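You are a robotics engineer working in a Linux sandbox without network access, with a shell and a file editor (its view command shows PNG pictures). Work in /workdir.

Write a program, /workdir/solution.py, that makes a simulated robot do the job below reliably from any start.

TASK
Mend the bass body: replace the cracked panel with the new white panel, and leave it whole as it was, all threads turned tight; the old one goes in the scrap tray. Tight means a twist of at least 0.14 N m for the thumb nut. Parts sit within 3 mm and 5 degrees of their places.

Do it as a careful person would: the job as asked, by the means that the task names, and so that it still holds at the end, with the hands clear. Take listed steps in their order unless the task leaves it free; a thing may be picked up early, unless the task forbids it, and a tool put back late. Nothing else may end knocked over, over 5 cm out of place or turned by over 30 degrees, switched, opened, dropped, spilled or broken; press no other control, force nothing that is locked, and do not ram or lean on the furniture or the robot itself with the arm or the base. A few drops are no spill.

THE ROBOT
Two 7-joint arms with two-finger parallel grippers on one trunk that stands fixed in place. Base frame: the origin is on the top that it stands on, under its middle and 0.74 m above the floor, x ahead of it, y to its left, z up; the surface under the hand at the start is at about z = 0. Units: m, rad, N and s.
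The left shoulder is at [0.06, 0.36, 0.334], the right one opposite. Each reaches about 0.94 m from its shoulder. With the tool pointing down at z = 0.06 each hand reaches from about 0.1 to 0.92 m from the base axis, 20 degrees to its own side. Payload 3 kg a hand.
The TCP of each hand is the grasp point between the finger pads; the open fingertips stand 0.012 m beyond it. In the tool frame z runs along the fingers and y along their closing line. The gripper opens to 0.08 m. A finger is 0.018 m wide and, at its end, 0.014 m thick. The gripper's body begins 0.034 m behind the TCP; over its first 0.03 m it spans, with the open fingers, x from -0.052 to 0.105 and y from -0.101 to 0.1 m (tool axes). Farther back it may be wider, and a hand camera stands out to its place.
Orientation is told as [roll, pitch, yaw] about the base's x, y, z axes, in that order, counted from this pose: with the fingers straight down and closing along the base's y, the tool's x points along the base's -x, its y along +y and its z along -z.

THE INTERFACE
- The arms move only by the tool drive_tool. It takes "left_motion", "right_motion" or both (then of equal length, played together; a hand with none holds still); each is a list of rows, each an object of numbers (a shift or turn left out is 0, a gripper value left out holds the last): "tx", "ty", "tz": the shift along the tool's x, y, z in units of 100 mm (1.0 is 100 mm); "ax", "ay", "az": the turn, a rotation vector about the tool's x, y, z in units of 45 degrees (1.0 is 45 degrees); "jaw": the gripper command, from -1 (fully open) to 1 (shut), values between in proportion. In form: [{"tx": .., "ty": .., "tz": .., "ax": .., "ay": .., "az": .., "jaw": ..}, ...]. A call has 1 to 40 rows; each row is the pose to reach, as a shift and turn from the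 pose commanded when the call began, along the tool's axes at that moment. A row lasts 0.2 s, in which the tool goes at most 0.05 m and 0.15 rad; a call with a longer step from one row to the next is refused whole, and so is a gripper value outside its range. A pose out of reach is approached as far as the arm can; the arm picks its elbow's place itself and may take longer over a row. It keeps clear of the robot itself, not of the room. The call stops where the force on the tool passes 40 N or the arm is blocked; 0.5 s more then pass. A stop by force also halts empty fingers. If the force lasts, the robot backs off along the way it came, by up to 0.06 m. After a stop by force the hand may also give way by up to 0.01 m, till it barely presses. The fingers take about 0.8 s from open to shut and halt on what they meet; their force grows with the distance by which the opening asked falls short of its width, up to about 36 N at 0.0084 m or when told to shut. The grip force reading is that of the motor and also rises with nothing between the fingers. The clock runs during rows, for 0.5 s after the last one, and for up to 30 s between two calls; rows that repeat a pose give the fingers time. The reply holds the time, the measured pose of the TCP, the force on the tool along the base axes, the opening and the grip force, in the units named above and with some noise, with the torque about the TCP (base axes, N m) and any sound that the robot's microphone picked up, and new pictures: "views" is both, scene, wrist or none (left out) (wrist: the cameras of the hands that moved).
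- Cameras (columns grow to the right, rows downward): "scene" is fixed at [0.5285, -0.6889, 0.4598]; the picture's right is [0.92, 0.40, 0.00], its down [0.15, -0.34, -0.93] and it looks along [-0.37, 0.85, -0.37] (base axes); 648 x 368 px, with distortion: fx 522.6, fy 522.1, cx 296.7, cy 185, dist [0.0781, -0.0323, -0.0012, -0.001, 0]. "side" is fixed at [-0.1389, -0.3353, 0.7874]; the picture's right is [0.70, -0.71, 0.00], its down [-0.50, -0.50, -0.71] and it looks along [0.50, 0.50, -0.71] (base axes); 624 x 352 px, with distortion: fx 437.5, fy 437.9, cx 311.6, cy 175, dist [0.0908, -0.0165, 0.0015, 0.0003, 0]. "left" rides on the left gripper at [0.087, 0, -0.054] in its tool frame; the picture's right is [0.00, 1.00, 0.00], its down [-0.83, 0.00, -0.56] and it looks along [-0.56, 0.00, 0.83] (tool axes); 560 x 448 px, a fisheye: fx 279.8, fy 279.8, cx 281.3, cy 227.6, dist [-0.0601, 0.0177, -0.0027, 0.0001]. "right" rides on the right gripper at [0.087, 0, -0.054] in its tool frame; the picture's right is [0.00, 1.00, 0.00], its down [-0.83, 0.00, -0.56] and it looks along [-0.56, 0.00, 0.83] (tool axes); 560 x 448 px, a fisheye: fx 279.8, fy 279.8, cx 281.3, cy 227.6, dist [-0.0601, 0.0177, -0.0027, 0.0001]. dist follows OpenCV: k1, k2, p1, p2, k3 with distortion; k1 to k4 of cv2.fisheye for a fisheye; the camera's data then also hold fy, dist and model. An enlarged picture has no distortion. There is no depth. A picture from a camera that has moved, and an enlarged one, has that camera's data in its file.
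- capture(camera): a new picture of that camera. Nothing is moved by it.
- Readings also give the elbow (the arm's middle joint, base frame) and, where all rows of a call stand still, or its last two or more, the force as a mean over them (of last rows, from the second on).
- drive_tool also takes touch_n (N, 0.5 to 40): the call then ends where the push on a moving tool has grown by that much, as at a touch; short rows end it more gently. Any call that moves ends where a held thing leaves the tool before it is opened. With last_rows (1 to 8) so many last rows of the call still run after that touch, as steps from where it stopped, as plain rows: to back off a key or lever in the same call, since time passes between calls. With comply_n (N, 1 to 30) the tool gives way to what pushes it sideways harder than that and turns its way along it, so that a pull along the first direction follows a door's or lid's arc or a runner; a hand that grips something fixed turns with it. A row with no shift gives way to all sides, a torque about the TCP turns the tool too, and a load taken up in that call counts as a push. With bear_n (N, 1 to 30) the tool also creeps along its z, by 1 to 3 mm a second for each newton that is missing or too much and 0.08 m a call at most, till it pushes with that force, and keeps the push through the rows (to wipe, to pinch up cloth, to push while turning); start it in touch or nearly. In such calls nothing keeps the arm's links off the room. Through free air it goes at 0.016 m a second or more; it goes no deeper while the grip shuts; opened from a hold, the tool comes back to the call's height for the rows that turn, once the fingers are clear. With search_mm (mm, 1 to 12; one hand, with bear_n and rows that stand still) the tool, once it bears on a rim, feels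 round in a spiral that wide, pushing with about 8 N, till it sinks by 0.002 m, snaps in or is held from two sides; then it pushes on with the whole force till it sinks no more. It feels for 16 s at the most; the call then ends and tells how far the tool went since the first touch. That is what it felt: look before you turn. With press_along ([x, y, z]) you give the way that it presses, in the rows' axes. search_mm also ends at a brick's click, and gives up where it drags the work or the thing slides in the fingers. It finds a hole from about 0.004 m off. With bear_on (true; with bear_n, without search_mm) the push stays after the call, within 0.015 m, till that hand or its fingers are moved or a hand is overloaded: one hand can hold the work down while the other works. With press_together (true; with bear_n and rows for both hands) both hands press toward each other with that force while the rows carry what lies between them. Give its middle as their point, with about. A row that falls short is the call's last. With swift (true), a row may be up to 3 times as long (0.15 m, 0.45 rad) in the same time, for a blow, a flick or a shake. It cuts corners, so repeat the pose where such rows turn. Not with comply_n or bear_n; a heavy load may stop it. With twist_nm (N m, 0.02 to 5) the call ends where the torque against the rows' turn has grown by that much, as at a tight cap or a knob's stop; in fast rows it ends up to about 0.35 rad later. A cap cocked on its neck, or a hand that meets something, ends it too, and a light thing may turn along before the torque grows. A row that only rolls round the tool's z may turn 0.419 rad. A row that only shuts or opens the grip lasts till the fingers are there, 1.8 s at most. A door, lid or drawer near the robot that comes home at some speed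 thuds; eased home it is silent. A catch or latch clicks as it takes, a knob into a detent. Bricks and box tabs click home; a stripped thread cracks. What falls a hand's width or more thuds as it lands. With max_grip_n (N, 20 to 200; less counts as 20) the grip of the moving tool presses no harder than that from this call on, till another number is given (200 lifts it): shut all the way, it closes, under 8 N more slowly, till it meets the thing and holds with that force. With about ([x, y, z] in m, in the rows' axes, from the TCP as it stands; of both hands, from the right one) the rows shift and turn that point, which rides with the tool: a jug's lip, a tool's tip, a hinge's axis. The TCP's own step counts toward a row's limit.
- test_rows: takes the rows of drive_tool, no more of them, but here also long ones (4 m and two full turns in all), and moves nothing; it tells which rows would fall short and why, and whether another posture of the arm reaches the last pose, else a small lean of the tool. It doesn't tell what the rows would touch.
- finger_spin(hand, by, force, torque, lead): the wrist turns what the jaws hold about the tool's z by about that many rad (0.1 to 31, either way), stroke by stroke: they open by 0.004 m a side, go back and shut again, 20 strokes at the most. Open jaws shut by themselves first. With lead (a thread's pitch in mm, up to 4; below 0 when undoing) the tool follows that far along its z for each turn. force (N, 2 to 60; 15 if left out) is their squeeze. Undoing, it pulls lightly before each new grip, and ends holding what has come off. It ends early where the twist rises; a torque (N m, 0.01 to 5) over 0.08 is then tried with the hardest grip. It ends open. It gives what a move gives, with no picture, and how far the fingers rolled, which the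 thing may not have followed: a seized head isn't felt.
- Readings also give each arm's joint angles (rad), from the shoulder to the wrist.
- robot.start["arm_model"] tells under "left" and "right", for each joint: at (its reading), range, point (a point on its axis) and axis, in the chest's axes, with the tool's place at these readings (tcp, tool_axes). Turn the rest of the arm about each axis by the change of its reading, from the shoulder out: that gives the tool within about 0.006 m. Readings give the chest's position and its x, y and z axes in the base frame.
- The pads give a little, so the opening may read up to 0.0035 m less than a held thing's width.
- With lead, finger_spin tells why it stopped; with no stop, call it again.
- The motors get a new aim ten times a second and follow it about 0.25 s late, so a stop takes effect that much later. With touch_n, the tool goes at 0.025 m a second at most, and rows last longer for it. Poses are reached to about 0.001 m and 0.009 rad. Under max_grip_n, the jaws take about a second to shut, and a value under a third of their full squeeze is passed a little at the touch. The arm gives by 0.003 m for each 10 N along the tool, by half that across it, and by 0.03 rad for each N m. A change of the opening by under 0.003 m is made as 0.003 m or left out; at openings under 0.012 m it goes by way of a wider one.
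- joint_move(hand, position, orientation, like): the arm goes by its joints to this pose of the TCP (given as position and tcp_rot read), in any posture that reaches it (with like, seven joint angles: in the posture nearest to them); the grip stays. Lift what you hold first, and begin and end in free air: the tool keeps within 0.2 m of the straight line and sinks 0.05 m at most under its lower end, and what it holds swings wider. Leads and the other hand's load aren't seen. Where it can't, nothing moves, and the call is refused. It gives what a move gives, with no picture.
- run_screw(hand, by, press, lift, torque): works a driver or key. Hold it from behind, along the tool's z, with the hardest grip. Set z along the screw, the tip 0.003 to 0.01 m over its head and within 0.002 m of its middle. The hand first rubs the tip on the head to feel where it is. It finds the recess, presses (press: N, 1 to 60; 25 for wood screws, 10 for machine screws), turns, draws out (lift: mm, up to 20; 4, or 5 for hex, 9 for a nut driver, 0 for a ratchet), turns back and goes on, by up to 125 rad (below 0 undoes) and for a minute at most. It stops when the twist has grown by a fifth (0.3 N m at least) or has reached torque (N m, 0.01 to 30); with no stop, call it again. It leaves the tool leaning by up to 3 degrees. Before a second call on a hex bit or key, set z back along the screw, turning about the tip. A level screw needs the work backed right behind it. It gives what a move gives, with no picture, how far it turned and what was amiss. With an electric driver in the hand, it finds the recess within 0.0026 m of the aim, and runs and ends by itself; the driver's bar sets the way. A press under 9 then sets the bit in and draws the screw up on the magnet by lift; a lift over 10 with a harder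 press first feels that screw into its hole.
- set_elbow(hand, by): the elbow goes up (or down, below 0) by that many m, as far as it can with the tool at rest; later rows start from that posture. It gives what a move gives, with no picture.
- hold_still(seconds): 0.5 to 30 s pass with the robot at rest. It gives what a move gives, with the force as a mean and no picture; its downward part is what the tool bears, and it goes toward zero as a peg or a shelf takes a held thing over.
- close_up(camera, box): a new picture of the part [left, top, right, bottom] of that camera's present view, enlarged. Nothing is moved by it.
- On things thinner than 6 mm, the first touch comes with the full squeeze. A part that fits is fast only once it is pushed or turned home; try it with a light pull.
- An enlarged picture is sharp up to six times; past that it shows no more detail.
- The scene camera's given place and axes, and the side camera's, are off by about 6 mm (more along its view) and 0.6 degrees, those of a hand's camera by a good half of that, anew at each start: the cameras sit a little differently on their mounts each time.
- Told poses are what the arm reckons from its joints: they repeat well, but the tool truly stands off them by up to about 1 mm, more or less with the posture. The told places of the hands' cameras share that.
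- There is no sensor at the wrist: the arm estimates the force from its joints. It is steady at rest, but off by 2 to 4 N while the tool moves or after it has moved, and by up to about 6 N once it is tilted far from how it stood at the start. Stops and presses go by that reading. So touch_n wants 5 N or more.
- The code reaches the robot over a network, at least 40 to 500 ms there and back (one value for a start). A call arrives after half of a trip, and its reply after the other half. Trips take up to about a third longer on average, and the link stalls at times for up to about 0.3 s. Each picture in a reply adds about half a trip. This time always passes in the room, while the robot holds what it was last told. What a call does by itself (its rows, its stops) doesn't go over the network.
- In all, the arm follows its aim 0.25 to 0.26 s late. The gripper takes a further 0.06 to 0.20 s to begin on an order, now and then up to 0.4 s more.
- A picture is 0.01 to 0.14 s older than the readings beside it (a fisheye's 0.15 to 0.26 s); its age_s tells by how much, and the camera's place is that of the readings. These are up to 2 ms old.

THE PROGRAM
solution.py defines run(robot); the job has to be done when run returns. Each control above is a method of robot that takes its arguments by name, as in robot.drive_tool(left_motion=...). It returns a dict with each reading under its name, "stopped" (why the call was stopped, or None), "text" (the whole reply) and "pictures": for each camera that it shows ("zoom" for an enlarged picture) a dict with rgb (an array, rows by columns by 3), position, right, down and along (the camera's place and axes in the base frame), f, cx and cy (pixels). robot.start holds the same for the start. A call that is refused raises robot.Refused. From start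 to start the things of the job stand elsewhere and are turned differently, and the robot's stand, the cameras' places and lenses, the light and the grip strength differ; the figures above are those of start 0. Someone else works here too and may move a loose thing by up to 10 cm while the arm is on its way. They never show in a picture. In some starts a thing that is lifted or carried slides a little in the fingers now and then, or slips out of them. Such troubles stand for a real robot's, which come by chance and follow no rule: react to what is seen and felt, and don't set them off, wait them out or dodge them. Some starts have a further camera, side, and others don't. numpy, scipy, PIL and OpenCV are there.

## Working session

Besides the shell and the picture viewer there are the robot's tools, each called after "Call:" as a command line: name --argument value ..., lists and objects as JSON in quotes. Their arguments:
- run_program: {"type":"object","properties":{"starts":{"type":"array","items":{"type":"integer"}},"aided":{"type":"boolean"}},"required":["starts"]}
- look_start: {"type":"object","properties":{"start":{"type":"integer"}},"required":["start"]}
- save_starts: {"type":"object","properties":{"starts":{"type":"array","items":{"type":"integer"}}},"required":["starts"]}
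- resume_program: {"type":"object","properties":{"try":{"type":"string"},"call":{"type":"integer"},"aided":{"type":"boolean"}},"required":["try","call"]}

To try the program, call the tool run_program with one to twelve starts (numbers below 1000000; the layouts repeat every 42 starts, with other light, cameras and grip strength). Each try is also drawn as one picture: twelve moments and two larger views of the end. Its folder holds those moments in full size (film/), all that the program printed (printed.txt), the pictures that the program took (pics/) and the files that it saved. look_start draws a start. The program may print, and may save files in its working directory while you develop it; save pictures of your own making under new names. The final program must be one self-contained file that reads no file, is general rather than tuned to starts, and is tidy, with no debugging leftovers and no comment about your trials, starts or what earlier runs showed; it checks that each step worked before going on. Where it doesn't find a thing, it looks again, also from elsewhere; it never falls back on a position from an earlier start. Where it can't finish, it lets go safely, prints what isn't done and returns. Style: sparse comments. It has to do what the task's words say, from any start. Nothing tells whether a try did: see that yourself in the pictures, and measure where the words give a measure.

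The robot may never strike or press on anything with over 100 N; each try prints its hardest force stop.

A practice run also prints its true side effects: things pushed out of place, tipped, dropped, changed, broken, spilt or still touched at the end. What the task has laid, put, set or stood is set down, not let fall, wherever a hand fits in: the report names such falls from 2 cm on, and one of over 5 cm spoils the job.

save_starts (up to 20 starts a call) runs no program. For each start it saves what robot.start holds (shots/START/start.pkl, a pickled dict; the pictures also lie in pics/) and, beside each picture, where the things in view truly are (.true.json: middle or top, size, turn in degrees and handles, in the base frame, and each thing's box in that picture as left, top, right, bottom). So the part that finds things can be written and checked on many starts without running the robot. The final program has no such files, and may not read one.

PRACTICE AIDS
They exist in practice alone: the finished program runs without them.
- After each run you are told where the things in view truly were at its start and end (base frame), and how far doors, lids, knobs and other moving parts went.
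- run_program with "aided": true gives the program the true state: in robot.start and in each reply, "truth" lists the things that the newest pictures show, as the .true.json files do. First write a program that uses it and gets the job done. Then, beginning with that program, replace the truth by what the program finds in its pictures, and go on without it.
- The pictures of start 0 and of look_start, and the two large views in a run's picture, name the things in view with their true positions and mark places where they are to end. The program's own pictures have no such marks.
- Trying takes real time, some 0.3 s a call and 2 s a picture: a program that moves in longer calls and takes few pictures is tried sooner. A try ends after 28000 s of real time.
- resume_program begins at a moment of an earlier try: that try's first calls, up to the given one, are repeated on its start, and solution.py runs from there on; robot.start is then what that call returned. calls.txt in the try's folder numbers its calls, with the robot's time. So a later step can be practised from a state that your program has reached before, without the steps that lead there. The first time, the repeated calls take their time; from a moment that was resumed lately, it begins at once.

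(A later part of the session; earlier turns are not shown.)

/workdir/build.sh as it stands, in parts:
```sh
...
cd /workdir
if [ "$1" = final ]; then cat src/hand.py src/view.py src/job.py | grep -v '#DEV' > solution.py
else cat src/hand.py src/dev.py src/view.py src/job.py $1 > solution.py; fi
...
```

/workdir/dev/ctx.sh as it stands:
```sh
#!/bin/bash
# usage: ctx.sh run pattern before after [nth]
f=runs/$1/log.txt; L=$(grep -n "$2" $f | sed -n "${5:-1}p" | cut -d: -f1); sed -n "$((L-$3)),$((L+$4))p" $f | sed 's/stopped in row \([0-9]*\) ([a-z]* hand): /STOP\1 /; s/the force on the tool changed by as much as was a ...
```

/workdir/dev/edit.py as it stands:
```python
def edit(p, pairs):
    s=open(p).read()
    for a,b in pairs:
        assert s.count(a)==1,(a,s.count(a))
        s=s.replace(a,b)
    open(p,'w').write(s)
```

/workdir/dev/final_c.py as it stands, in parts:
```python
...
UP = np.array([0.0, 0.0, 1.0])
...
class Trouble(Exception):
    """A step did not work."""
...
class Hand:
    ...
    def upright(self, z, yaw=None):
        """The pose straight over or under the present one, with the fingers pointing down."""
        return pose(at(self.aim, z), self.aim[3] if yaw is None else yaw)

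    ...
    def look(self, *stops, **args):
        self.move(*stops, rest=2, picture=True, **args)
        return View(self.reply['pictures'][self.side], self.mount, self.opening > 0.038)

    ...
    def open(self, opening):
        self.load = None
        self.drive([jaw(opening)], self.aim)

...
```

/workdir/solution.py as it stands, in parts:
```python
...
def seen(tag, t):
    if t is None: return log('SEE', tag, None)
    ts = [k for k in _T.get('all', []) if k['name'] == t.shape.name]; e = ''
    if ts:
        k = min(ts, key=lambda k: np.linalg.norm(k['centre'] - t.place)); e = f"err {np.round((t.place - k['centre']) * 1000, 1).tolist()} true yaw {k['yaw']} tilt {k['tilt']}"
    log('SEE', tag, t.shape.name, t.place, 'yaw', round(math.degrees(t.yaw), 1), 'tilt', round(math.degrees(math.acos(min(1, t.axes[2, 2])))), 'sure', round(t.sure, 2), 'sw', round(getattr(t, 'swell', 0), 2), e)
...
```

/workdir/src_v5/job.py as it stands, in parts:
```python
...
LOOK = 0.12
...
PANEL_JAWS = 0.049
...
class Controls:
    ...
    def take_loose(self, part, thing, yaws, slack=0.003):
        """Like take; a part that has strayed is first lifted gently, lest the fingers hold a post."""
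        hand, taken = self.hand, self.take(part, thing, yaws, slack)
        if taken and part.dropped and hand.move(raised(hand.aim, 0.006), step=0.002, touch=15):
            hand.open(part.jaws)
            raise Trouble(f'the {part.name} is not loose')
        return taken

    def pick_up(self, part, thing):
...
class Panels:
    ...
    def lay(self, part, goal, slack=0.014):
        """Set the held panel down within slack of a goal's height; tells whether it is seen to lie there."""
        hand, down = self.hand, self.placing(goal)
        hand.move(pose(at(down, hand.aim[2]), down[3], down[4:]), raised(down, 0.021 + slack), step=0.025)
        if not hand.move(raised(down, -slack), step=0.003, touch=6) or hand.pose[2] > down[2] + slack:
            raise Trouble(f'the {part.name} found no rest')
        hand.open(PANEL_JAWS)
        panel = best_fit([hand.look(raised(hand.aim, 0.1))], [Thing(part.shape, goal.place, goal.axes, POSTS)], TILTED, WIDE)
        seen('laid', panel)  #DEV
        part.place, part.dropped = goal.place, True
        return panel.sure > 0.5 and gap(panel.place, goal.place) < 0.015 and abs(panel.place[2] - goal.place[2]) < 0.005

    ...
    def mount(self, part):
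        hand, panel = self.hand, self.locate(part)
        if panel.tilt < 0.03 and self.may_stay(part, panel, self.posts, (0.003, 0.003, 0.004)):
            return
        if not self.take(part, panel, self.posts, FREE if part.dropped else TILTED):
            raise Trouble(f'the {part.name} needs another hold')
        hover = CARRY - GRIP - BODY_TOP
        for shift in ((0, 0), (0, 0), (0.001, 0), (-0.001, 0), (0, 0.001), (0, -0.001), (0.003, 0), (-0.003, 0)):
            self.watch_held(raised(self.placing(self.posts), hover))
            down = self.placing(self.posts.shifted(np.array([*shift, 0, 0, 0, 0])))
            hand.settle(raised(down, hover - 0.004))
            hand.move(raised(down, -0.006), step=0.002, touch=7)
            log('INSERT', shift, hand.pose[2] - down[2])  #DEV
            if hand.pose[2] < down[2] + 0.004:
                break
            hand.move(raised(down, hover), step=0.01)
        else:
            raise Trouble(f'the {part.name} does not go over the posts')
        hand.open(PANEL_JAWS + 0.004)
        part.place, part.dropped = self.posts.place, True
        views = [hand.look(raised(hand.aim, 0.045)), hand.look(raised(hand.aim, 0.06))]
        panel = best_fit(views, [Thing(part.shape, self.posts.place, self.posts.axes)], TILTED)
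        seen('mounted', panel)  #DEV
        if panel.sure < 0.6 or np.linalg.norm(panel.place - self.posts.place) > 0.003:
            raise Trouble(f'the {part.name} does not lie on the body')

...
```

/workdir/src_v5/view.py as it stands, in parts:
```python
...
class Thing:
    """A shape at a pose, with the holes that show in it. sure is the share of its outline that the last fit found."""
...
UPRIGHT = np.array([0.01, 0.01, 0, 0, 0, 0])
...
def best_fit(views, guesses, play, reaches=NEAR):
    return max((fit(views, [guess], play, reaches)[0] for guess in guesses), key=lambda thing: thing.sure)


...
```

Call:
run_program --starts '[150,152,154]' --aided true

```text
start 150: the program ran to its end; ended at 994 s after 421 calls; force stops 0; side effects: none; picture: runs/063_start150/film.png
truly, at the start (base frame, m): white panel middle [0.223, 0.125, 0.012], turned -90.0 degrees; thumb nut middle [0.254, -0.091, 0.056], turned -90.0 degrees; dome knob middle [0.254, -0.091, 0.071], turned -90.0 degrees; thumb nut middle [0.254, -0.139, 0.056], turned -90.0 degrees; dome knob middle [0.254, -0.139, 0.071], turned -90.0 degrees; thumb nut middle [0.254, -0.187, 0.056], turned -90.0 degrees; dome knob middle [0.254, -0.187, 0.071], turned -90.0 degrees; switch tip middle [0.254, -0.235, 0.067], turned -90.0 degrees; cracked panel middle [0.254, -0.163, 0.048], turned -90.0 degrees; scrap tray top [0.322, 0.16, 0.004], turned -93.0 degrees; leaflet middle [0.571, 0.213, 0.133], turned -89.0 degrees; scrap tray middle [0.322, 0.16, 0.013], turned -93.0 degrees; bass body middle [0.349, -0.24, 0.038], turned -90.0 degrees
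truly, at the end (base frame, m): white panel middle [0.257, -0.162, 0.048], turned -91.0 degrees; thumb nut middle [0.258, -0.09, 0.056], turned 104.0 degrees; dome knob middle [0.258, -0.09, 0.071], turned -91.0 degrees; thumb nut middle [0.257, -0.138, 0.056], turned 106.0 degrees; dome knob middle [0.257, -0.138, 0.071], turned -90.0 degrees; thumb nut middle [0.257, -0.186, 0.056], turned 110.0 degrees; dome knob middle [0.257, -0.186, 0.071], turned -90.0 degrees; switch tip middle [0.256, -0.234, 0.067], turned -90.0 degrees; cracked panel middle [0.322, 0.16, 0.008], turned -93.0 degrees; scrap tray top [0.322, 0.16, 0.004], turned -93.0 degrees; bass body middle [0.351, -0.239, 0.038], turned -91.0 degrees; patch plug middle [0.291, -0.671, 0.007], turned 132.0 degrees; scrap tray middle [0.322, 0.16, 0.013], turned -93.0 degrees; patch plug middle [0.249, -0.671, 0.007], turned 8.0 degrees
Done.

start 152: the program ran to its end; ended at 1021 s after 421 calls; force stops 1, the hardest at 40 N; side effects: none; picture: runs/063_start152/film.png
truly, at the start (base frame, m): white panel middle [0.223, 0.175, 0.012], turned -90.0 degrees; thumb nut middle [0.254, -0.041, 0.056], turned -90.0 degrees; dome knob middle [0.254, -0.041, 0.071], turned -90.0 degrees; thumb nut middle [0.254, -0.089, 0.056], turned -90.0 degrees; dome knob middle [0.254, -0.089, 0.071], turned -90.0 degrees; thumb nut middle [0.254, -0.137, 0.056], turned -90.0 degrees; dome knob middle [0.254, -0.137, 0.071], turned -90.0 degrees; switch tip middle [0.254, -0.185, 0.067], turned -90.0 degrees; cracked panel middle [0.254, -0.113, 0.048], turned -90.0 degrees; scrap tray top [0.329, 0.217, 0.004], turned -82.0 degrees; leaflet middle [0.561, 0.266, 0.133], turned -87.0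 degrees; scrap tray middle [0.329, 0.217, 0.013], turned -82.0 degrees; bass body middle [0.349, -0.19, 0.038], turned -90.0 degrees
truly, at the end (base frame, m): white panel middle [0.256, -0.111, 0.048], turned -91.0 degrees; thumb nut middle [0.256, -0.038, 0.056], turned 104.0 degrees; dome knob middle [0.256, -0.038, 0.071], turned -90.0 degrees; thumb nut middle [0.256, -0.086, 0.056], turned 102.0 degrees; dome knob middle [0.256, -0.086, 0.071], turned -91.0 degrees; thumb nut middle [0.255, -0.134, 0.056], turned 103.0 degrees; dome knob middle [0.255, -0.134, 0.071], turned -91.0 degrees; switch tip middle [0.255, -0.182, 0.067], turned -91.0 degrees; cracked panel middle [0.33, 0.216, 0.008], turned -82.0 degrees; scrap tray top [0.329, 0.217, 0.004], turned -82.0 degrees; bass body middle [0.35, -0.188, 0.038], turned -91.0 degrees; patch plug middle [0.291, -0.621, 0.007], turned 132.0 degrees; patch plug middle [0.249, -0.621, 0.007], turned 8.0 degrees; power plug middle [0.207, -0.628, 0.006], turned 8.0 degrees; scrap tray middle [0.329, 0.217, 0.013], turned -82.0 degrees
Done.

start 154: the program ran to its end; ended at 1209 s after 416 calls; force stops 0; side effects: none; picture: runs/063_start154/film.png
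truly, at the start (base frame, m): white panel middle [0.223, 0.125, 0.012], turned -90.0 degrees; thumb nut middle [0.254, -0.091, 0.056], turned -90.0 degrees; dome knob middle [0.254, -0.091, 0.071], turned -90.0 degrees; thumb nut middle [0.254, -0.139, 0.056], turned -90.0 degrees; dome knob middle [0.254, -0.139, 0.071], turned -90.0 degrees; thumb nut middle [0.254, -0.187, 0.056], turned -90.0 degrees; dome knob middle [0.254, -0.187, 0.071], turned -90.0 degrees; switch tip middle [0.254, -0.235, 0.067], turned -90.0 degrees; cracked panel middle [0.254, -0.163, 0.048], turned -90.0 degrees; scrap tray top [0.316, 0.131, 0.004], turned -90.0 degrees; leaflet middle [0.558, 0.21, 0.133], turned -89.0 degrees; scrap tray middle [0.316, 0.131, 0.013], turned -90.0 degrees; bass body middle [0.349, -0.24, 0.038], turned -90.0 degrees
truly, at the end (base frame, m): white panel middle [0.255, -0.161, 0.048], turned -90.0 degrees; thumb nut middle [0.255, -0.089, 0.056], turned 105.0 degrees; dome knob middle [0.255, -0.089, 0.071], turned -90.0 degrees; thumb nut middle [0.255, -0.137, 0.056], turned 102.0 degrees; dome knob middle [0.255, -0.137, 0.071], turned -90.0 degrees; thumb nut middle [0.255, -0.185, 0.056], turned 99.0 degrees; dome knob middle [0.255, -0.185, 0.071], turned -90.0 degrees; switch tip middle [0.254, -0.233, 0.067], turned -90.0 degrees; cracked panel middle [0.315, 0.13, 0.008], turned -90.0 degrees; scrap tray top [0.316, 0.131, 0.004], turned -90.0 degrees; bass body middle [0.349, -0.239, 0.038], turned -90.0 degrees; scrap tray middle [0.316, 0.131, 0.013], turned -90.0 degrees; patch plug middle [0.291, -0.671, 0.007], turned 132.0 degrees; patch plug middle [0.249, -0.671, 0.007], turned 8.0 degrees
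Done.
```

```bash
cd /workdir && f=runs/063_start152/log.txt; grep -o "stopped in row.*" $f | sed 's/row [0-9]*/row N/' | cut -c1-85 | sort | uniq -c; echo; grep -n "stopped" $f | grep -v "as was asked\|torque\|twist" | cut -c1-330
```

```text
      1 stopped in row N (left hand): it sank and bears again, or is held from two sides; the
     13 stopped in row N (left hand): the force on the tool changed by as much as was asked; 
      1 stopped in row N (left hand): the force on the tool passed its limit at 40 N (the rea
      1 stopped in row N (left hand): the torque grew by the amount asked; the commanded pose
      3 stopped in row N (right hand): the force on the tool changed by as much as was asked;

275:  #231 t520.2 l [0.2558, -0.0395, 0.0744] [-1.581, 0.0, 0.005] F [2.2, -1.8, 0.5] Mz 0.03 op 0.0204 39.1 6 stopped in row 11 (left hand): the force on the tool passed its limit at 40 N (the reading  HELD thumb nut [0, 0, 9] y125 t0 Q [0.4, 0.3, 0.6, 2.6, -0.5, 0.4, -0.1]
432:  #371 t938.3 l [0.2567, -0.0375, 0.0762] [-1.594, -0.007, -0.007] F [2.7, -0.7, 1.4] Mz 0.01 op 0.0195 38.9 28 5 stopped in row 2 (left hand): it sank and bears again, or is held from two sides; the comm ['heard: snap'] HELD dome knob [0, -1, 5] y-90 t0 Q [0.5, 0.3, 0.6, 2.6, -0.5, 0.4, -0.1]
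```

```bash
cd /workdir && for s in 150 152 154; do echo == $s; W=260 dev/ctx.sh 063_start$s INSERT 3 3; done
```

```text
== 150
 #211 t466.6 r [0.255,-0.1739,0.0943] [1.567,0.003,-0.005] F [0.2,0.5,1.6] Mz 0.08 op 0.0413 35.7 HELD white panel [-12,0,10] y-90 t0 Q [-0.2,-0.4,1.4,3.0,1.1,0.5,-1.5]
 #212 t467.8 r [0.2557,-0.1742,0.0933] [1.567,0.003,-0.005] F [-0.1,2.2,1.1] Mz 0.08 op 0.0413 36.1 HELD white panel [-12,0,10] y-90 t0 Q [-0.2,-0.4,1.4,3.0,1.1,0.4,-1.5]
 #213 t472.3 r [0.2552,-0.174,0.0585] [1.569,0.004,-0.004] F [0.7,0.7,1.0] Mz 0.02 op 0.0413 35.3 7 STOP20 touch HELD white panel [-12,0,11] y-90 t0 Q [-0.8,-0.3,1.9,3.0,1.3,0.3,-1.7]
INSERT (0,0) 0.0001
 #214 t473.3 r [0.2553,-0.174,0.0584] [1.569,0.004,-0.004] F [-0.5,1.2,0.8] Mz -0.02 op 0.0534 0.2 Q [-0.8,-0.3,1.9,3.0,1.3,0.3,-1.7]
 #215 t474.7 r [0.2558,-0.1741,0.1034] [1.569,0.004,-0.004] F [0.7,2.2,-0.8] Mz -0.03 op 0.0534 0.0 wrist Q [-0.2,-0.5,1.3,3.0,1.2,0.6,-1.6]
 #216 t476.1 r [0.2553,-0.1733,0.1637] [1.567,0.003,-0.004] F [0.3,0.9,-2.3] Mz -0.05 op 0.0534 0.0 wrist Q [-0.1,-1.0,1.2,3.0,1.1,1.0,-1.5]
== 152
SEE held white panel [0.2557,-0.1112,0.0871] yaw 89.9 tilt 0 sure 0.97 sw 0.0 err [-0.3,0.8,0.1] true yaw -90.0 tilt 0
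 #209 t476.8 r [0.2556,-0.1106,0.093] [1.569,0.002,-0.0] F [-1.1,-0.5,-2.2] Mz 0.0 op 0.0408 38.6 HELD white panel [0,0,10] y-90 t0 Q [0.1,-0.1,0.9,3.0,0.3,0.2,-0.9]
 #210 t479.7 r [0.2558,-0.1107,0.076] [1.569,0.002,-0.0] F [0.3,-0.9,-2.8] Mz -0.04 op 0.0408 38.4 7 STOP11 touch HELD white panel [0,0,10] y-90 t0 Q [-0.1,0.0,0.9,3.0,-0.1,0.2,-0.6]
INSERT (0,0) 0.0178
 #211 t480.9 r [0.2548,-0.1107,0.0968] [1.569,0.0,0.0] F [0.2,-0.3,-2.3] Mz 0.08 op 0.0408 39.0 HELD white panel [1,0,11] y-90 t0 Q [0.1,-0.1,0.9,3.0,0.4,0.3,-0.9]
 #212 t482.1 r [0.255,-0.1108,0.0967] [1.569,0.002,-0.0] F [0.2,-0.4,-2.3] Mz 0.07 op 0.0408 39.0 wrist HELD white panel [1,0,11] y-90 t0 Q [0.1,-0.1,0.9,3.0,0.4,0.3,-0.9]
SEE held white panel [0.2553,-0.111,0.0865] yaw 90.0 tilt 0 sure 0.96 sw -0.0 err [0.3,1.0,0.5] true yaw -90.0 tilt 0
== 154
SEE held white panel [0.2541,-0.1628,0.0839] yaw 90.1 tilt 0 sure 0.95 sw 0.04 err [0.1,-0.8,0.9] true yaw -90.0 tilt 0
 #209 t493.0 r [0.254,-0.1626,0.0958] [1.571,0.002,0.002] F [1.5,-0.7,1.8] Mz 0.12 op 0.0409 41.9 HELD white panel [-1,0,14] y-90 t0 Q [-0.1,-0.3,1.2,3.0,1.0,0.4,-1.4]
 #210 t497.7 r [0.2551,-0.1624,0.0613] [1.571,-0.0,0.002] F [0.6,-0.7,0.5] Mz 0.1 op 0.0409 42.8 7 STOP20 touch HELD white panel [0,0,12] y-90 t0 Q [-1.1,-0.1,2.1,3.0,0.9,0.1,-1.4]
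INSERT (0,0) 0.0001
 #211 t498.8 r [0.2551,-0.1624,0.0614] [1.571,0.002,0.002] F [0.8,-0.6,1.1] Mz 0.1 op 0.0529 0.0 Q [-1.1,-0.1,2.1,3.0,0.9,0.1,-1.4]
 #212 t500.8 r [0.254,-0.1626,0.1061] [1.569,-0.004,0.0] F [0.8,-2.2,1.6] Mz -0.01 op 0.0529 0.1 wrist Q [-0.1,-0.4,1.2,3.0,1.0,0.5,-1.4]
 #213 t502.5 r [0.2543,-0.1627,0.1664] [1.569,-0.004,-0.002] F [2.2,2.2,1.5] Mz -0.18 op 0.0529 0.0 wrist Q [0.0,-0.8,1.0,3.0,0.9,0.9,-1.4]
```

```bash
cd /workdir && sed -n 268,282p runs/063_start152/log.txt | cut -c1-300; echo; grep -h -B1 "THREAD thumb" runs/063_start15*/log.txt | cut -c1-260; echo; grep -l "passed its limit" runs/0[45]*/log.txt | wc -l; grep -h "passed its limit" runs/0[45]*/log.txt | cut -c1-250 | tail -20
```

```text
  #224 t509.1 l [0.3438, -0.0008, 0.0962] [-1.587, 0.002, -0.004] F [1.7, 0.2, -0.8] Mz 0.13 op 0.0342 0.1    Q [0.2, 0.3, 0.6, 2.5, -0.4, 0.4, -0.4]
  #225 t510.1 l [0.3437, -0.0007, 0.0964] [-1.587, 0.002, -0.004] F [1.8, 0.1, -0.9] Mz 0.12 op 0.0342 0.1    Q [0.2, 0.3, 0.6, 2.5, -0.4, 0.4, -0.4]
  #226 t512.4 l [0.3438, -0.001, 0.0579] [-1.581, 0.0, 0.004] F [-0.1, -1.5, 0.2] Mz 0.01 op 0.0342 0.0 10    Q [0.3, 0.4, 0.5, 2.5, -0.5, 0.4, -0.3]
  #227 t513.4 l [0.3437, -0.0009, 0.0578] [-1.581, 0.0, 0.004] F [0.0, -1.3, -0.2] Mz 0.0 op 0.0204 39.5    Q [0.3, 0.4, 0.5, 2.5, -0.5, 0.4, -0.3]
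  #228 t514.8 l [0.3438, -0.0005, 0.0969] [-1.581, 0.0, 0.004] F [3.9, -1.2, 0.1] Mz -0.03 op 0.0204 38.7   HELD thumb nut [0, 0, 9] y125 t0 Q [0.2, 0.3, 0.6, 2.5, -0.4, 0.4, -0.4]
  #229 t516.4 l [0.2567, -0.0399, 0.0972] [-1.581, 0.0, 0.002] F [0.9, -0.7, -0.2] Mz -0.04 op 0.0204 39.0   HELD thumb nut [-1, -1, 9] y125 t0 Q [0.4, 0.2, 0.7, 2.6, -0.4, 0.4, -0.2]
  #230 t517.4 l [0.2567, -0.0399, 0.0939] [-1.581, 0.0, 0.004] F [1.1, -0.6, -0.7] Mz 0.03 op 0.0204 38.5   HELD thumb nut [-1, -1, 9] y125 t0 Q [0.4, 0.3, 0.7, 2.6, -0.4, 0.4, -0.2]
  #231 t520.2 l [0.2558, -0.0395, 0.0744] [-1.581, 0.0, 0.005] F [2.2, -1.8, 0.5] Mz 0.03 op 0.0204 39.1 6 stopped in row 11 (left hand): the force on the tool passed its limit at 40 N (the reading  HELD thumb nut [0, 0, 9] y125 t0 Q [0.4, 0.3, 0.6, 2.6, -0.5, 0.4, -0.1]
THREAD thumb nut 3 0.0744
  #232 t521.2 l [0.2558, -0.0396, 0.0744] [-1.581, 0.0, 0.005] F [2.2, -1.7, 0.7] Mz 0.03 op 0.0312 0.1    Q [0.4, 0.3, 0.6, 2.6, -0.5, 0.4, -0.1]
  #233 t522.4 l [0.256, -0.0395, 0.0672] [-1.581, 0.0, 0.005] F [3.0, 0.8, 0.1] Mz -0.04 op 0.0312 0.1    Q [0.5, 0.3, 0.6, 2.5, -0.5, 0.4, -0.1]
  #234 t525.4 l [0.2565, -0.0395, 0.0667] [0.089, 0.007, 0.003] F [1.7, -0.1, 0.1] Mz 0.03 op 0.021 39.0    Q [0.8, 0.3, 0.2, 2.6, -0.2, 0.3, 1.4]
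  #235 t528.0 l [0.2554, -0.038, 0.0649] [-3.918, 0.007, 0.003] F [-4.0, 3.7, 0.2] Mz 0.08 op 0.021 39.2 0.3    Q [0.1, 0.5, 0.9, 2.5, -0.9, 0.5, -2.1]
  #236 t532.6 l [0.2569, -0.0391, 0.0665] [0.089, 0.003, -0.002] F [4.0, -0.6, 1.5] Mz -0.14 op 0.0204 39.1    Q [0.9, 0.3, 0.2, 2.6, -0.2, 0.3, 1.4]
  #237 t536.4 l [0.2553, -0.038, 0.0651] [-3.916, 0.006, 0.004] F [-3.8, 3.5, -1.1] Mz -0.03 op 0.0204 39.0 0.3    Q [0.1, 0.5, 0.9, 2.5, -0.9, 0.5, -2.1]

  #230 t503.1 l [0.2563, -0.0896, 0.0731] [-1.585, 0.002, -0.0] F [0.0, 0.0, 1.6] Mz -0.03 op 0.0203 35.6 6 stopped in row 13 (left hand): the force on the tool changed by as much as was asked; the   HELD thumb nut [0, 0, 9] y125 t0 Q [0.5, 0.4, 0.6, 2.4, -0.5
THREAD thumb nut 3 0.0731
--
  #277 t638.1 l [0.2569, -0.1385, 0.073] [-1.584, -0.004, 0.0] F [-0.8, -0.8, 0.6] Mz 0.19 op 0.0203 36.0 6 stopped in row 13 (left hand): the force on the tool changed by as much as was asked; the   HELD thumb nut [1, 0, 9] y127 t0 Q [0.6, 0.5, 0.5, 2.2, -0.5
THREAD thumb nut 2 0.073
--
  #324 t771.6 l [0.2569, -0.1866, 0.073] [-1.578, -0.002, -0.001] F [0.3, -1.3, 0.4] Mz 0.1 op 0.0207 35.7 6 stopped in row 13 (left hand): the force on the tool changed by as much as was asked; the   HELD thumb nut [1, 0, 9] y130 t0 Q [0.7, 0.6, 0.5, 2.1, -0.
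THREAD thumb nut 1 0.073
--
  #231 t520.2 l [0.2558, -0.0395, 0.0744] [-1.581, 0.0, 0.005] F [2.2, -1.8, 0.5] Mz 0.03 op 0.0204 39.1 6 stopped in row 11 (left hand): the force on the tool passed its limit at 40 N (the reading  HELD thumb nut [0, 0, 9] y125 t0 Q [0.4, 0.3, 0.6, 2.6, -0.5,
THREAD thumb nut 3 0.0744
--
  #276 t653.0 l [0.2562, -0.0869, 0.0729] [-1.585, -0.002, 0.0] F [0.9, -0.1, 0.4] Mz -0.03 op 0.0204 39.0 6 stopped in row 13 (left hand): the force on the tool changed by as much as was asked; the   HELD thumb nut [0, 0, 9] y125 t0 Q [0.5, 0.4, 0.6, 2.4, -0.
THREAD thumb nut 2 0.0729
--
  #323 t795.6 l [0.2558, -0.1349, 0.0733] [-1.59, 0.002, -0.0] F [0.7, -0.1, 2.6] Mz -0.04 op 0.0204 38.6 6 stopped in row 12 (left hand): the force on the tool changed by as much as was asked; the   HELD thumb nut [0, 0, 9] y125 t0 Q [0.6, 0.5, 0.6, 2.2, -0.5
THREAD thumb nut 1 0.0733
--
  #227 t532.8 l [0.2553, -0.0904, 0.0731] [-1.569, -0.002, -0.0] F [1.6, 0.8, 0.5] Mz 0.21 op 0.0202 41.6 6 stopped in row 13 (left hand): the force on the tool changed by as much as was asked; the   HELD thumb nut [0, 0, 9] y126 t0 Q [0.5, 0.4, 0.6, 2.4, -0.6
THREAD thumb nut 3 0.0731
--
  #272 t732.4 l [0.2549, -0.1383, 0.0734] [-1.574, -0.002, -0.001] F [0.6, 0.9, 3.0] Mz 0.19 op 0.0202 41.8 6 stopped in row 12 (left hand): the force on the tool changed by as much as was asked; the   HELD thumb nut [0, 0, 9] y125 t0 Q [0.6, 0.5, 0.5, 2.2, -0
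THREAD thumb nut 2 0.0734
--
  #317 t875.8 l [0.2551, -0.186, 0.073] [-1.571, 0.0, 0.0] F [1.8, 1.0, 4.0] Mz 0.16 op 0.0202 41.8 6 stopped in row 13 (left hand): the force on the tool changed by as much as was asked; the   HELD thumb nut [1, 0, 9] y124 t0 Q [0.7, 0.6, 0.5, 2.1, -0.5, 0.6,
THREAD thumb nut 1 0.073

18
  #1334 t2734.2 l [0.3516, -0.119, 0.0603] [-0.088, -0.002, -0.004] F [-1.9, 1.3, 0.1] Mz -0.01 op 0.026 0.1 10 stopped in row 8 (left hand): the force on the tool passed its limit at 40 N (the readings  
  #320 t521.7 l [0.2317, -0.0439, 0.0643] [-0.045, -0.0, -0.002] F [-1.4, 0.4, 1.3] Mz 0.08 op 0.0333 0.0 10 stopped in row 8 (left hand): the force on the tool passed its limit at 40 N (the readings  
  #126 t197.1 l [0.2576, -0.0989, 0.0642] [-1.213, 0.002, 0.001] F [1.7, -0.3, -0.2] Mz -0.16 op 0.0129 40.1 stopped in row 1 (left hand): the force on the tool passed its limit at 40 N (the readings  
  #1538 t3002.1 l [0.4279, -0.0993, 0.0592] [-1.569, -0.559, -0.002] F [-0.9, 1.8, -0.3] Mz 0.04 op 0.0201 39.8 5 stopped in row 10 (left hand): the force on the tool passed its limit at 40 N (the reading  HELD dome knob [-1, 0, 6] y-38 t10
  #1687 t3287.8 l [0.2435, -0.0778, 0.0816] [-1.61, -0.0, -0.002] F [-0.2, 1.9, 0.7] Mz 0.12 op 0.0127 40.4 28 5 stopped in row 2 (left hand): the force on the tool passed its limit at 40 N (the readings  HELD switch tip [-3, 1, 7] y178 t90
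  #1041 t1910.1 l [0.4193, -0.2028, 0.066] [-0.784, 0.0, 0.0] F [1.4, -2.2, 1.4] Mz -0.12 op 0.0341 0.0 10 stopped in row 8 (left hand): the force on the tool passed its limit at 40 N (the readings  
  #316 t834.5 l [0.3059, -0.0829, 0.075] [-1.601, -0.002, 0.005] F [-1.1, 2.6, -1.6] Mz 0.16 op 0.0203 44.8 6 stopped in row 12 (left hand): the force on the tool passed its limit at 40 N (the reading  HELD thumb nut [0, 0, 9] y127 t0
  #208 t448.9 r [0.2831, -0.0542, 0.0731] [1.543, 0.003, -0.007] F [0.5, 0.1, 1.3] Mz -0.09 op 0.0492 0.0 10 stopped in row 8 (right hand): the force on the tool passed its limit at 40 N (the reading  
  #1314 t3083.7 l [0.2799, -0.1263, 0.0644] [-0.035, -0.0, -0.002] F [-0.1, -0.8, -0.2] Mz 0.05 op 0.0342 0.0 10 stopped in row 8 (left hand): the force on the tool passed its limit at 40 N (the readings  
  #65 t112.0 l [0.4322, -0.1991, 0.061] [-1.567, -0.553, -0.001] F [-2.8, -1.2, 1.3] Mz 0.07 op 0.0179 0.0 stopped in row 6 (left hand): the force on the tool passed its limit at 40 N (the readings  
  #91 t147.0 l [0.4301, -0.1984, 0.061] [-1.567, -0.497, -0.002] F [-2.6, -0.5, 2.5] Mz 0.17 op 0.0179 0.1 stopped in row 6 (left hand): the force on the tool passed its limit at 40 N (the readings  
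  #905 t1609.6 r [0.2556, -0.1105, 0.0581] [1.565, 0.0, 0.0] F [-1.4, 0.8, -1.5] Mz 0.05 op 0.041 40.4 7 stopped in row 20 (right hand): the force on the tool passed its limit at 40 N (the readin  HELD white panel [-1, 0, 10] y-90 t0
  #1210 t2218.1 l [0.2512, -0.1361, 0.0666] [-3.78, -0.005, 0.001] F [-0.5, -0.2, 1.2] Mz 0.23 op 0.0313 0.0 stopped in row 3 (left hand): the force on the tool passed its limit at 40 N (the readings  
  #891 t1423.6 r [0.2304, -0.0871, 0.0861] [1.56, 0.011, -0.011] F [-2.5, -2.1, 4.3] Mz -0.08 op 0.0492 0.1 10 stopped in row 5 (right hand): the force on the tool passed its limit at 40 N (the reading  
  #228 t537.9 l [0.2552, -0.0407, 0.0756] [-1.572, 0.0, 0.003] F [0.6, 1.1, -1.7] Mz -0.27 op 0.0202 43.6 6 stopped in row 11 (left hand): the force on the tool passed its limit at 40 N (the reading  HELD thumb nut [1, 0, 10] y126 t0
  #590 t1039.9 r [0.1724, 0.0578, 0.057] [1.098, 0.001, -0.009] F [-2.1, 0.7, 0.4] Mz -0.1 op 0.0479 0.1 10 stopped in row 3 (right hand): the force on the tool passed its limit at 40 N (the reading   Q [1.0, 0.3, 0.2, 2.6, -0.3, 0.3, 0.4]
  #416 t814.3 r [0.1746, 0.0887, 0.0265] [0.98, -0.003, -0.009] F [0.3, 0.3, 0.7] Mz -0.01 op 0.0479 0.1 10 stopped in row 9 (right hand): the force on the tool passed its limit at 40 N (the reading   Q [0.6, 0.6, 0.6, 2.4, -0.9, 0.4, 1.0]
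  #423 t823.1 r [0.1345, 0.0282, 0.0563] [0.975, 0.0, -0.009] F [0.5, -1.2, 0.7] Mz -0.12 op 0.0479 0.1 10 stopped in row 3 (right hand): the force on the tool passed its limit at 40 N (the reading   Q [0.5, 0.3, 0.7, 2.7, -0.8, 0.3, 1.0]
  #449 t867.6 r [0.3419, -0.0103, 0.0648] [1.585, -0.019, -0.005] F [0.2, -0.1, -1.1] Mz 0.06 op 0.049 0.1 10 stopped in row 9 (right hand): the force on the tool passed its limit at 40 N (the reading   Q [0.8, 0.3, 0.0, 2.5, -0.1, 0.3, -0.6]
  #460 t898.3 r [0.1835, 0.0219, 0.0396] [0.993, 0.003, 0.004] F [0.0, -1.2, 3.2] Mz 0.05 op 0.0483 0.0 10 stopped in row 6 (right hand): the force on the tool passed its limit at 40 N (the reading   Q [-1.1, -0.4, 2.5, 2.6, 0.9, 0.3, -0.4]
```

```bash
cd /workdir && python3 - <<'E'
import sys; sys.path.insert(0,'dev')
from edit import edit
edit('src/job.py', [
("""        hand.open(PANEL_JAWS + 0.004)
        part.place, part.dropped = self.posts.place, True
""", """        part.place, part.dropped = self.posts.place, True
        hand.open(PANEL_JAWS + 0.004)
"""),
("""            raise Trouble(f'the {part.name} found no rest')
        hand.open(PANEL_JAWS)
""", """            raise Trouble(f'the {part.name} found no rest')
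        part.place, part.dropped = goal.place, True
        hand.open(PANEL_JAWS)
"""),
("""        seen('laid', panel)  #DEV
        part.place, part.dropped = goal.place, True
""", """        seen('laid', panel)  #DEV
"""),
("""        hand.open(part.jaws)
        guess = Thing(part.shape, way[-1] + UP * part.shape.half[2])
        thing = best_fit([hand.look(hand.upright(LOOK))], [guess], UPRIGHT)
""", """        part.place = way[-1] + UP * part.shape.half[2]
        hand.open(part.jaws)
        thing = best_fit([hand.look(hand.upright(LOOK))], [Thing(part.shape, part.place)], UPRIGHT)
"""),
])
E
./build.sh final && diff solution.py dev/final_c.py; cp solution.py dev/final_d.py; grep -n "class Thing" -A 22 src/view.py | head -50
```

```text
864d863
<         part.place = way[-1] + UP * part.shape.half[2]
866c865,866
<         thing = best_fit([hand.look(hand.upright(LOOK))], [Thing(part.shape, part.place)], UPRIGHT)
---
>         guess = Thing(part.shape, way[-1] + UP * part.shape.half[2])
>         thing = best_fit([hand.look(hand.upright(LOOK))], [guess], UPRIGHT)
1160d1159
<         part.place, part.dropped = goal.place, True
1162a1162
>         part.place, part.dropped = goal.place, True
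1211d1210
<         part.place, part.dropped = self.posts.place, True
1212a1212
>         part.place, part.dropped = self.posts.place, True
47:class Thing:
48-    """A shape at a pose, with the holes that show in it. sure is the share of its outline that the last fit found."""
49-
50-    def __init__(self, shape, place, axes=None, holes=()):
51-        self.shape, self.place, self.holes = shape, np.array(place, float), holes
52-        self.axes = np.eye(3) if axes is None else np.array(axes)
53-        self.sure = 0.0
54-
55-    @property
56-    def yaw(self):
57-        return math.atan2(self.axes[1, 0], self.axes[0, 0])
58-
59-    @property
60-    def tilt(self):
61-        return math.acos(np.clip(self.axes[2, 2], -1, 1))
62-
63-    @property
64-    def foot(self):
65-        return self.place[2] + np.min(self.shape.points @ self.axes[2])
66-
67-    @property
68-    def roll(self):
69-        return math.atan2(self.axes[2, 1], self.axes[2, 2])
```

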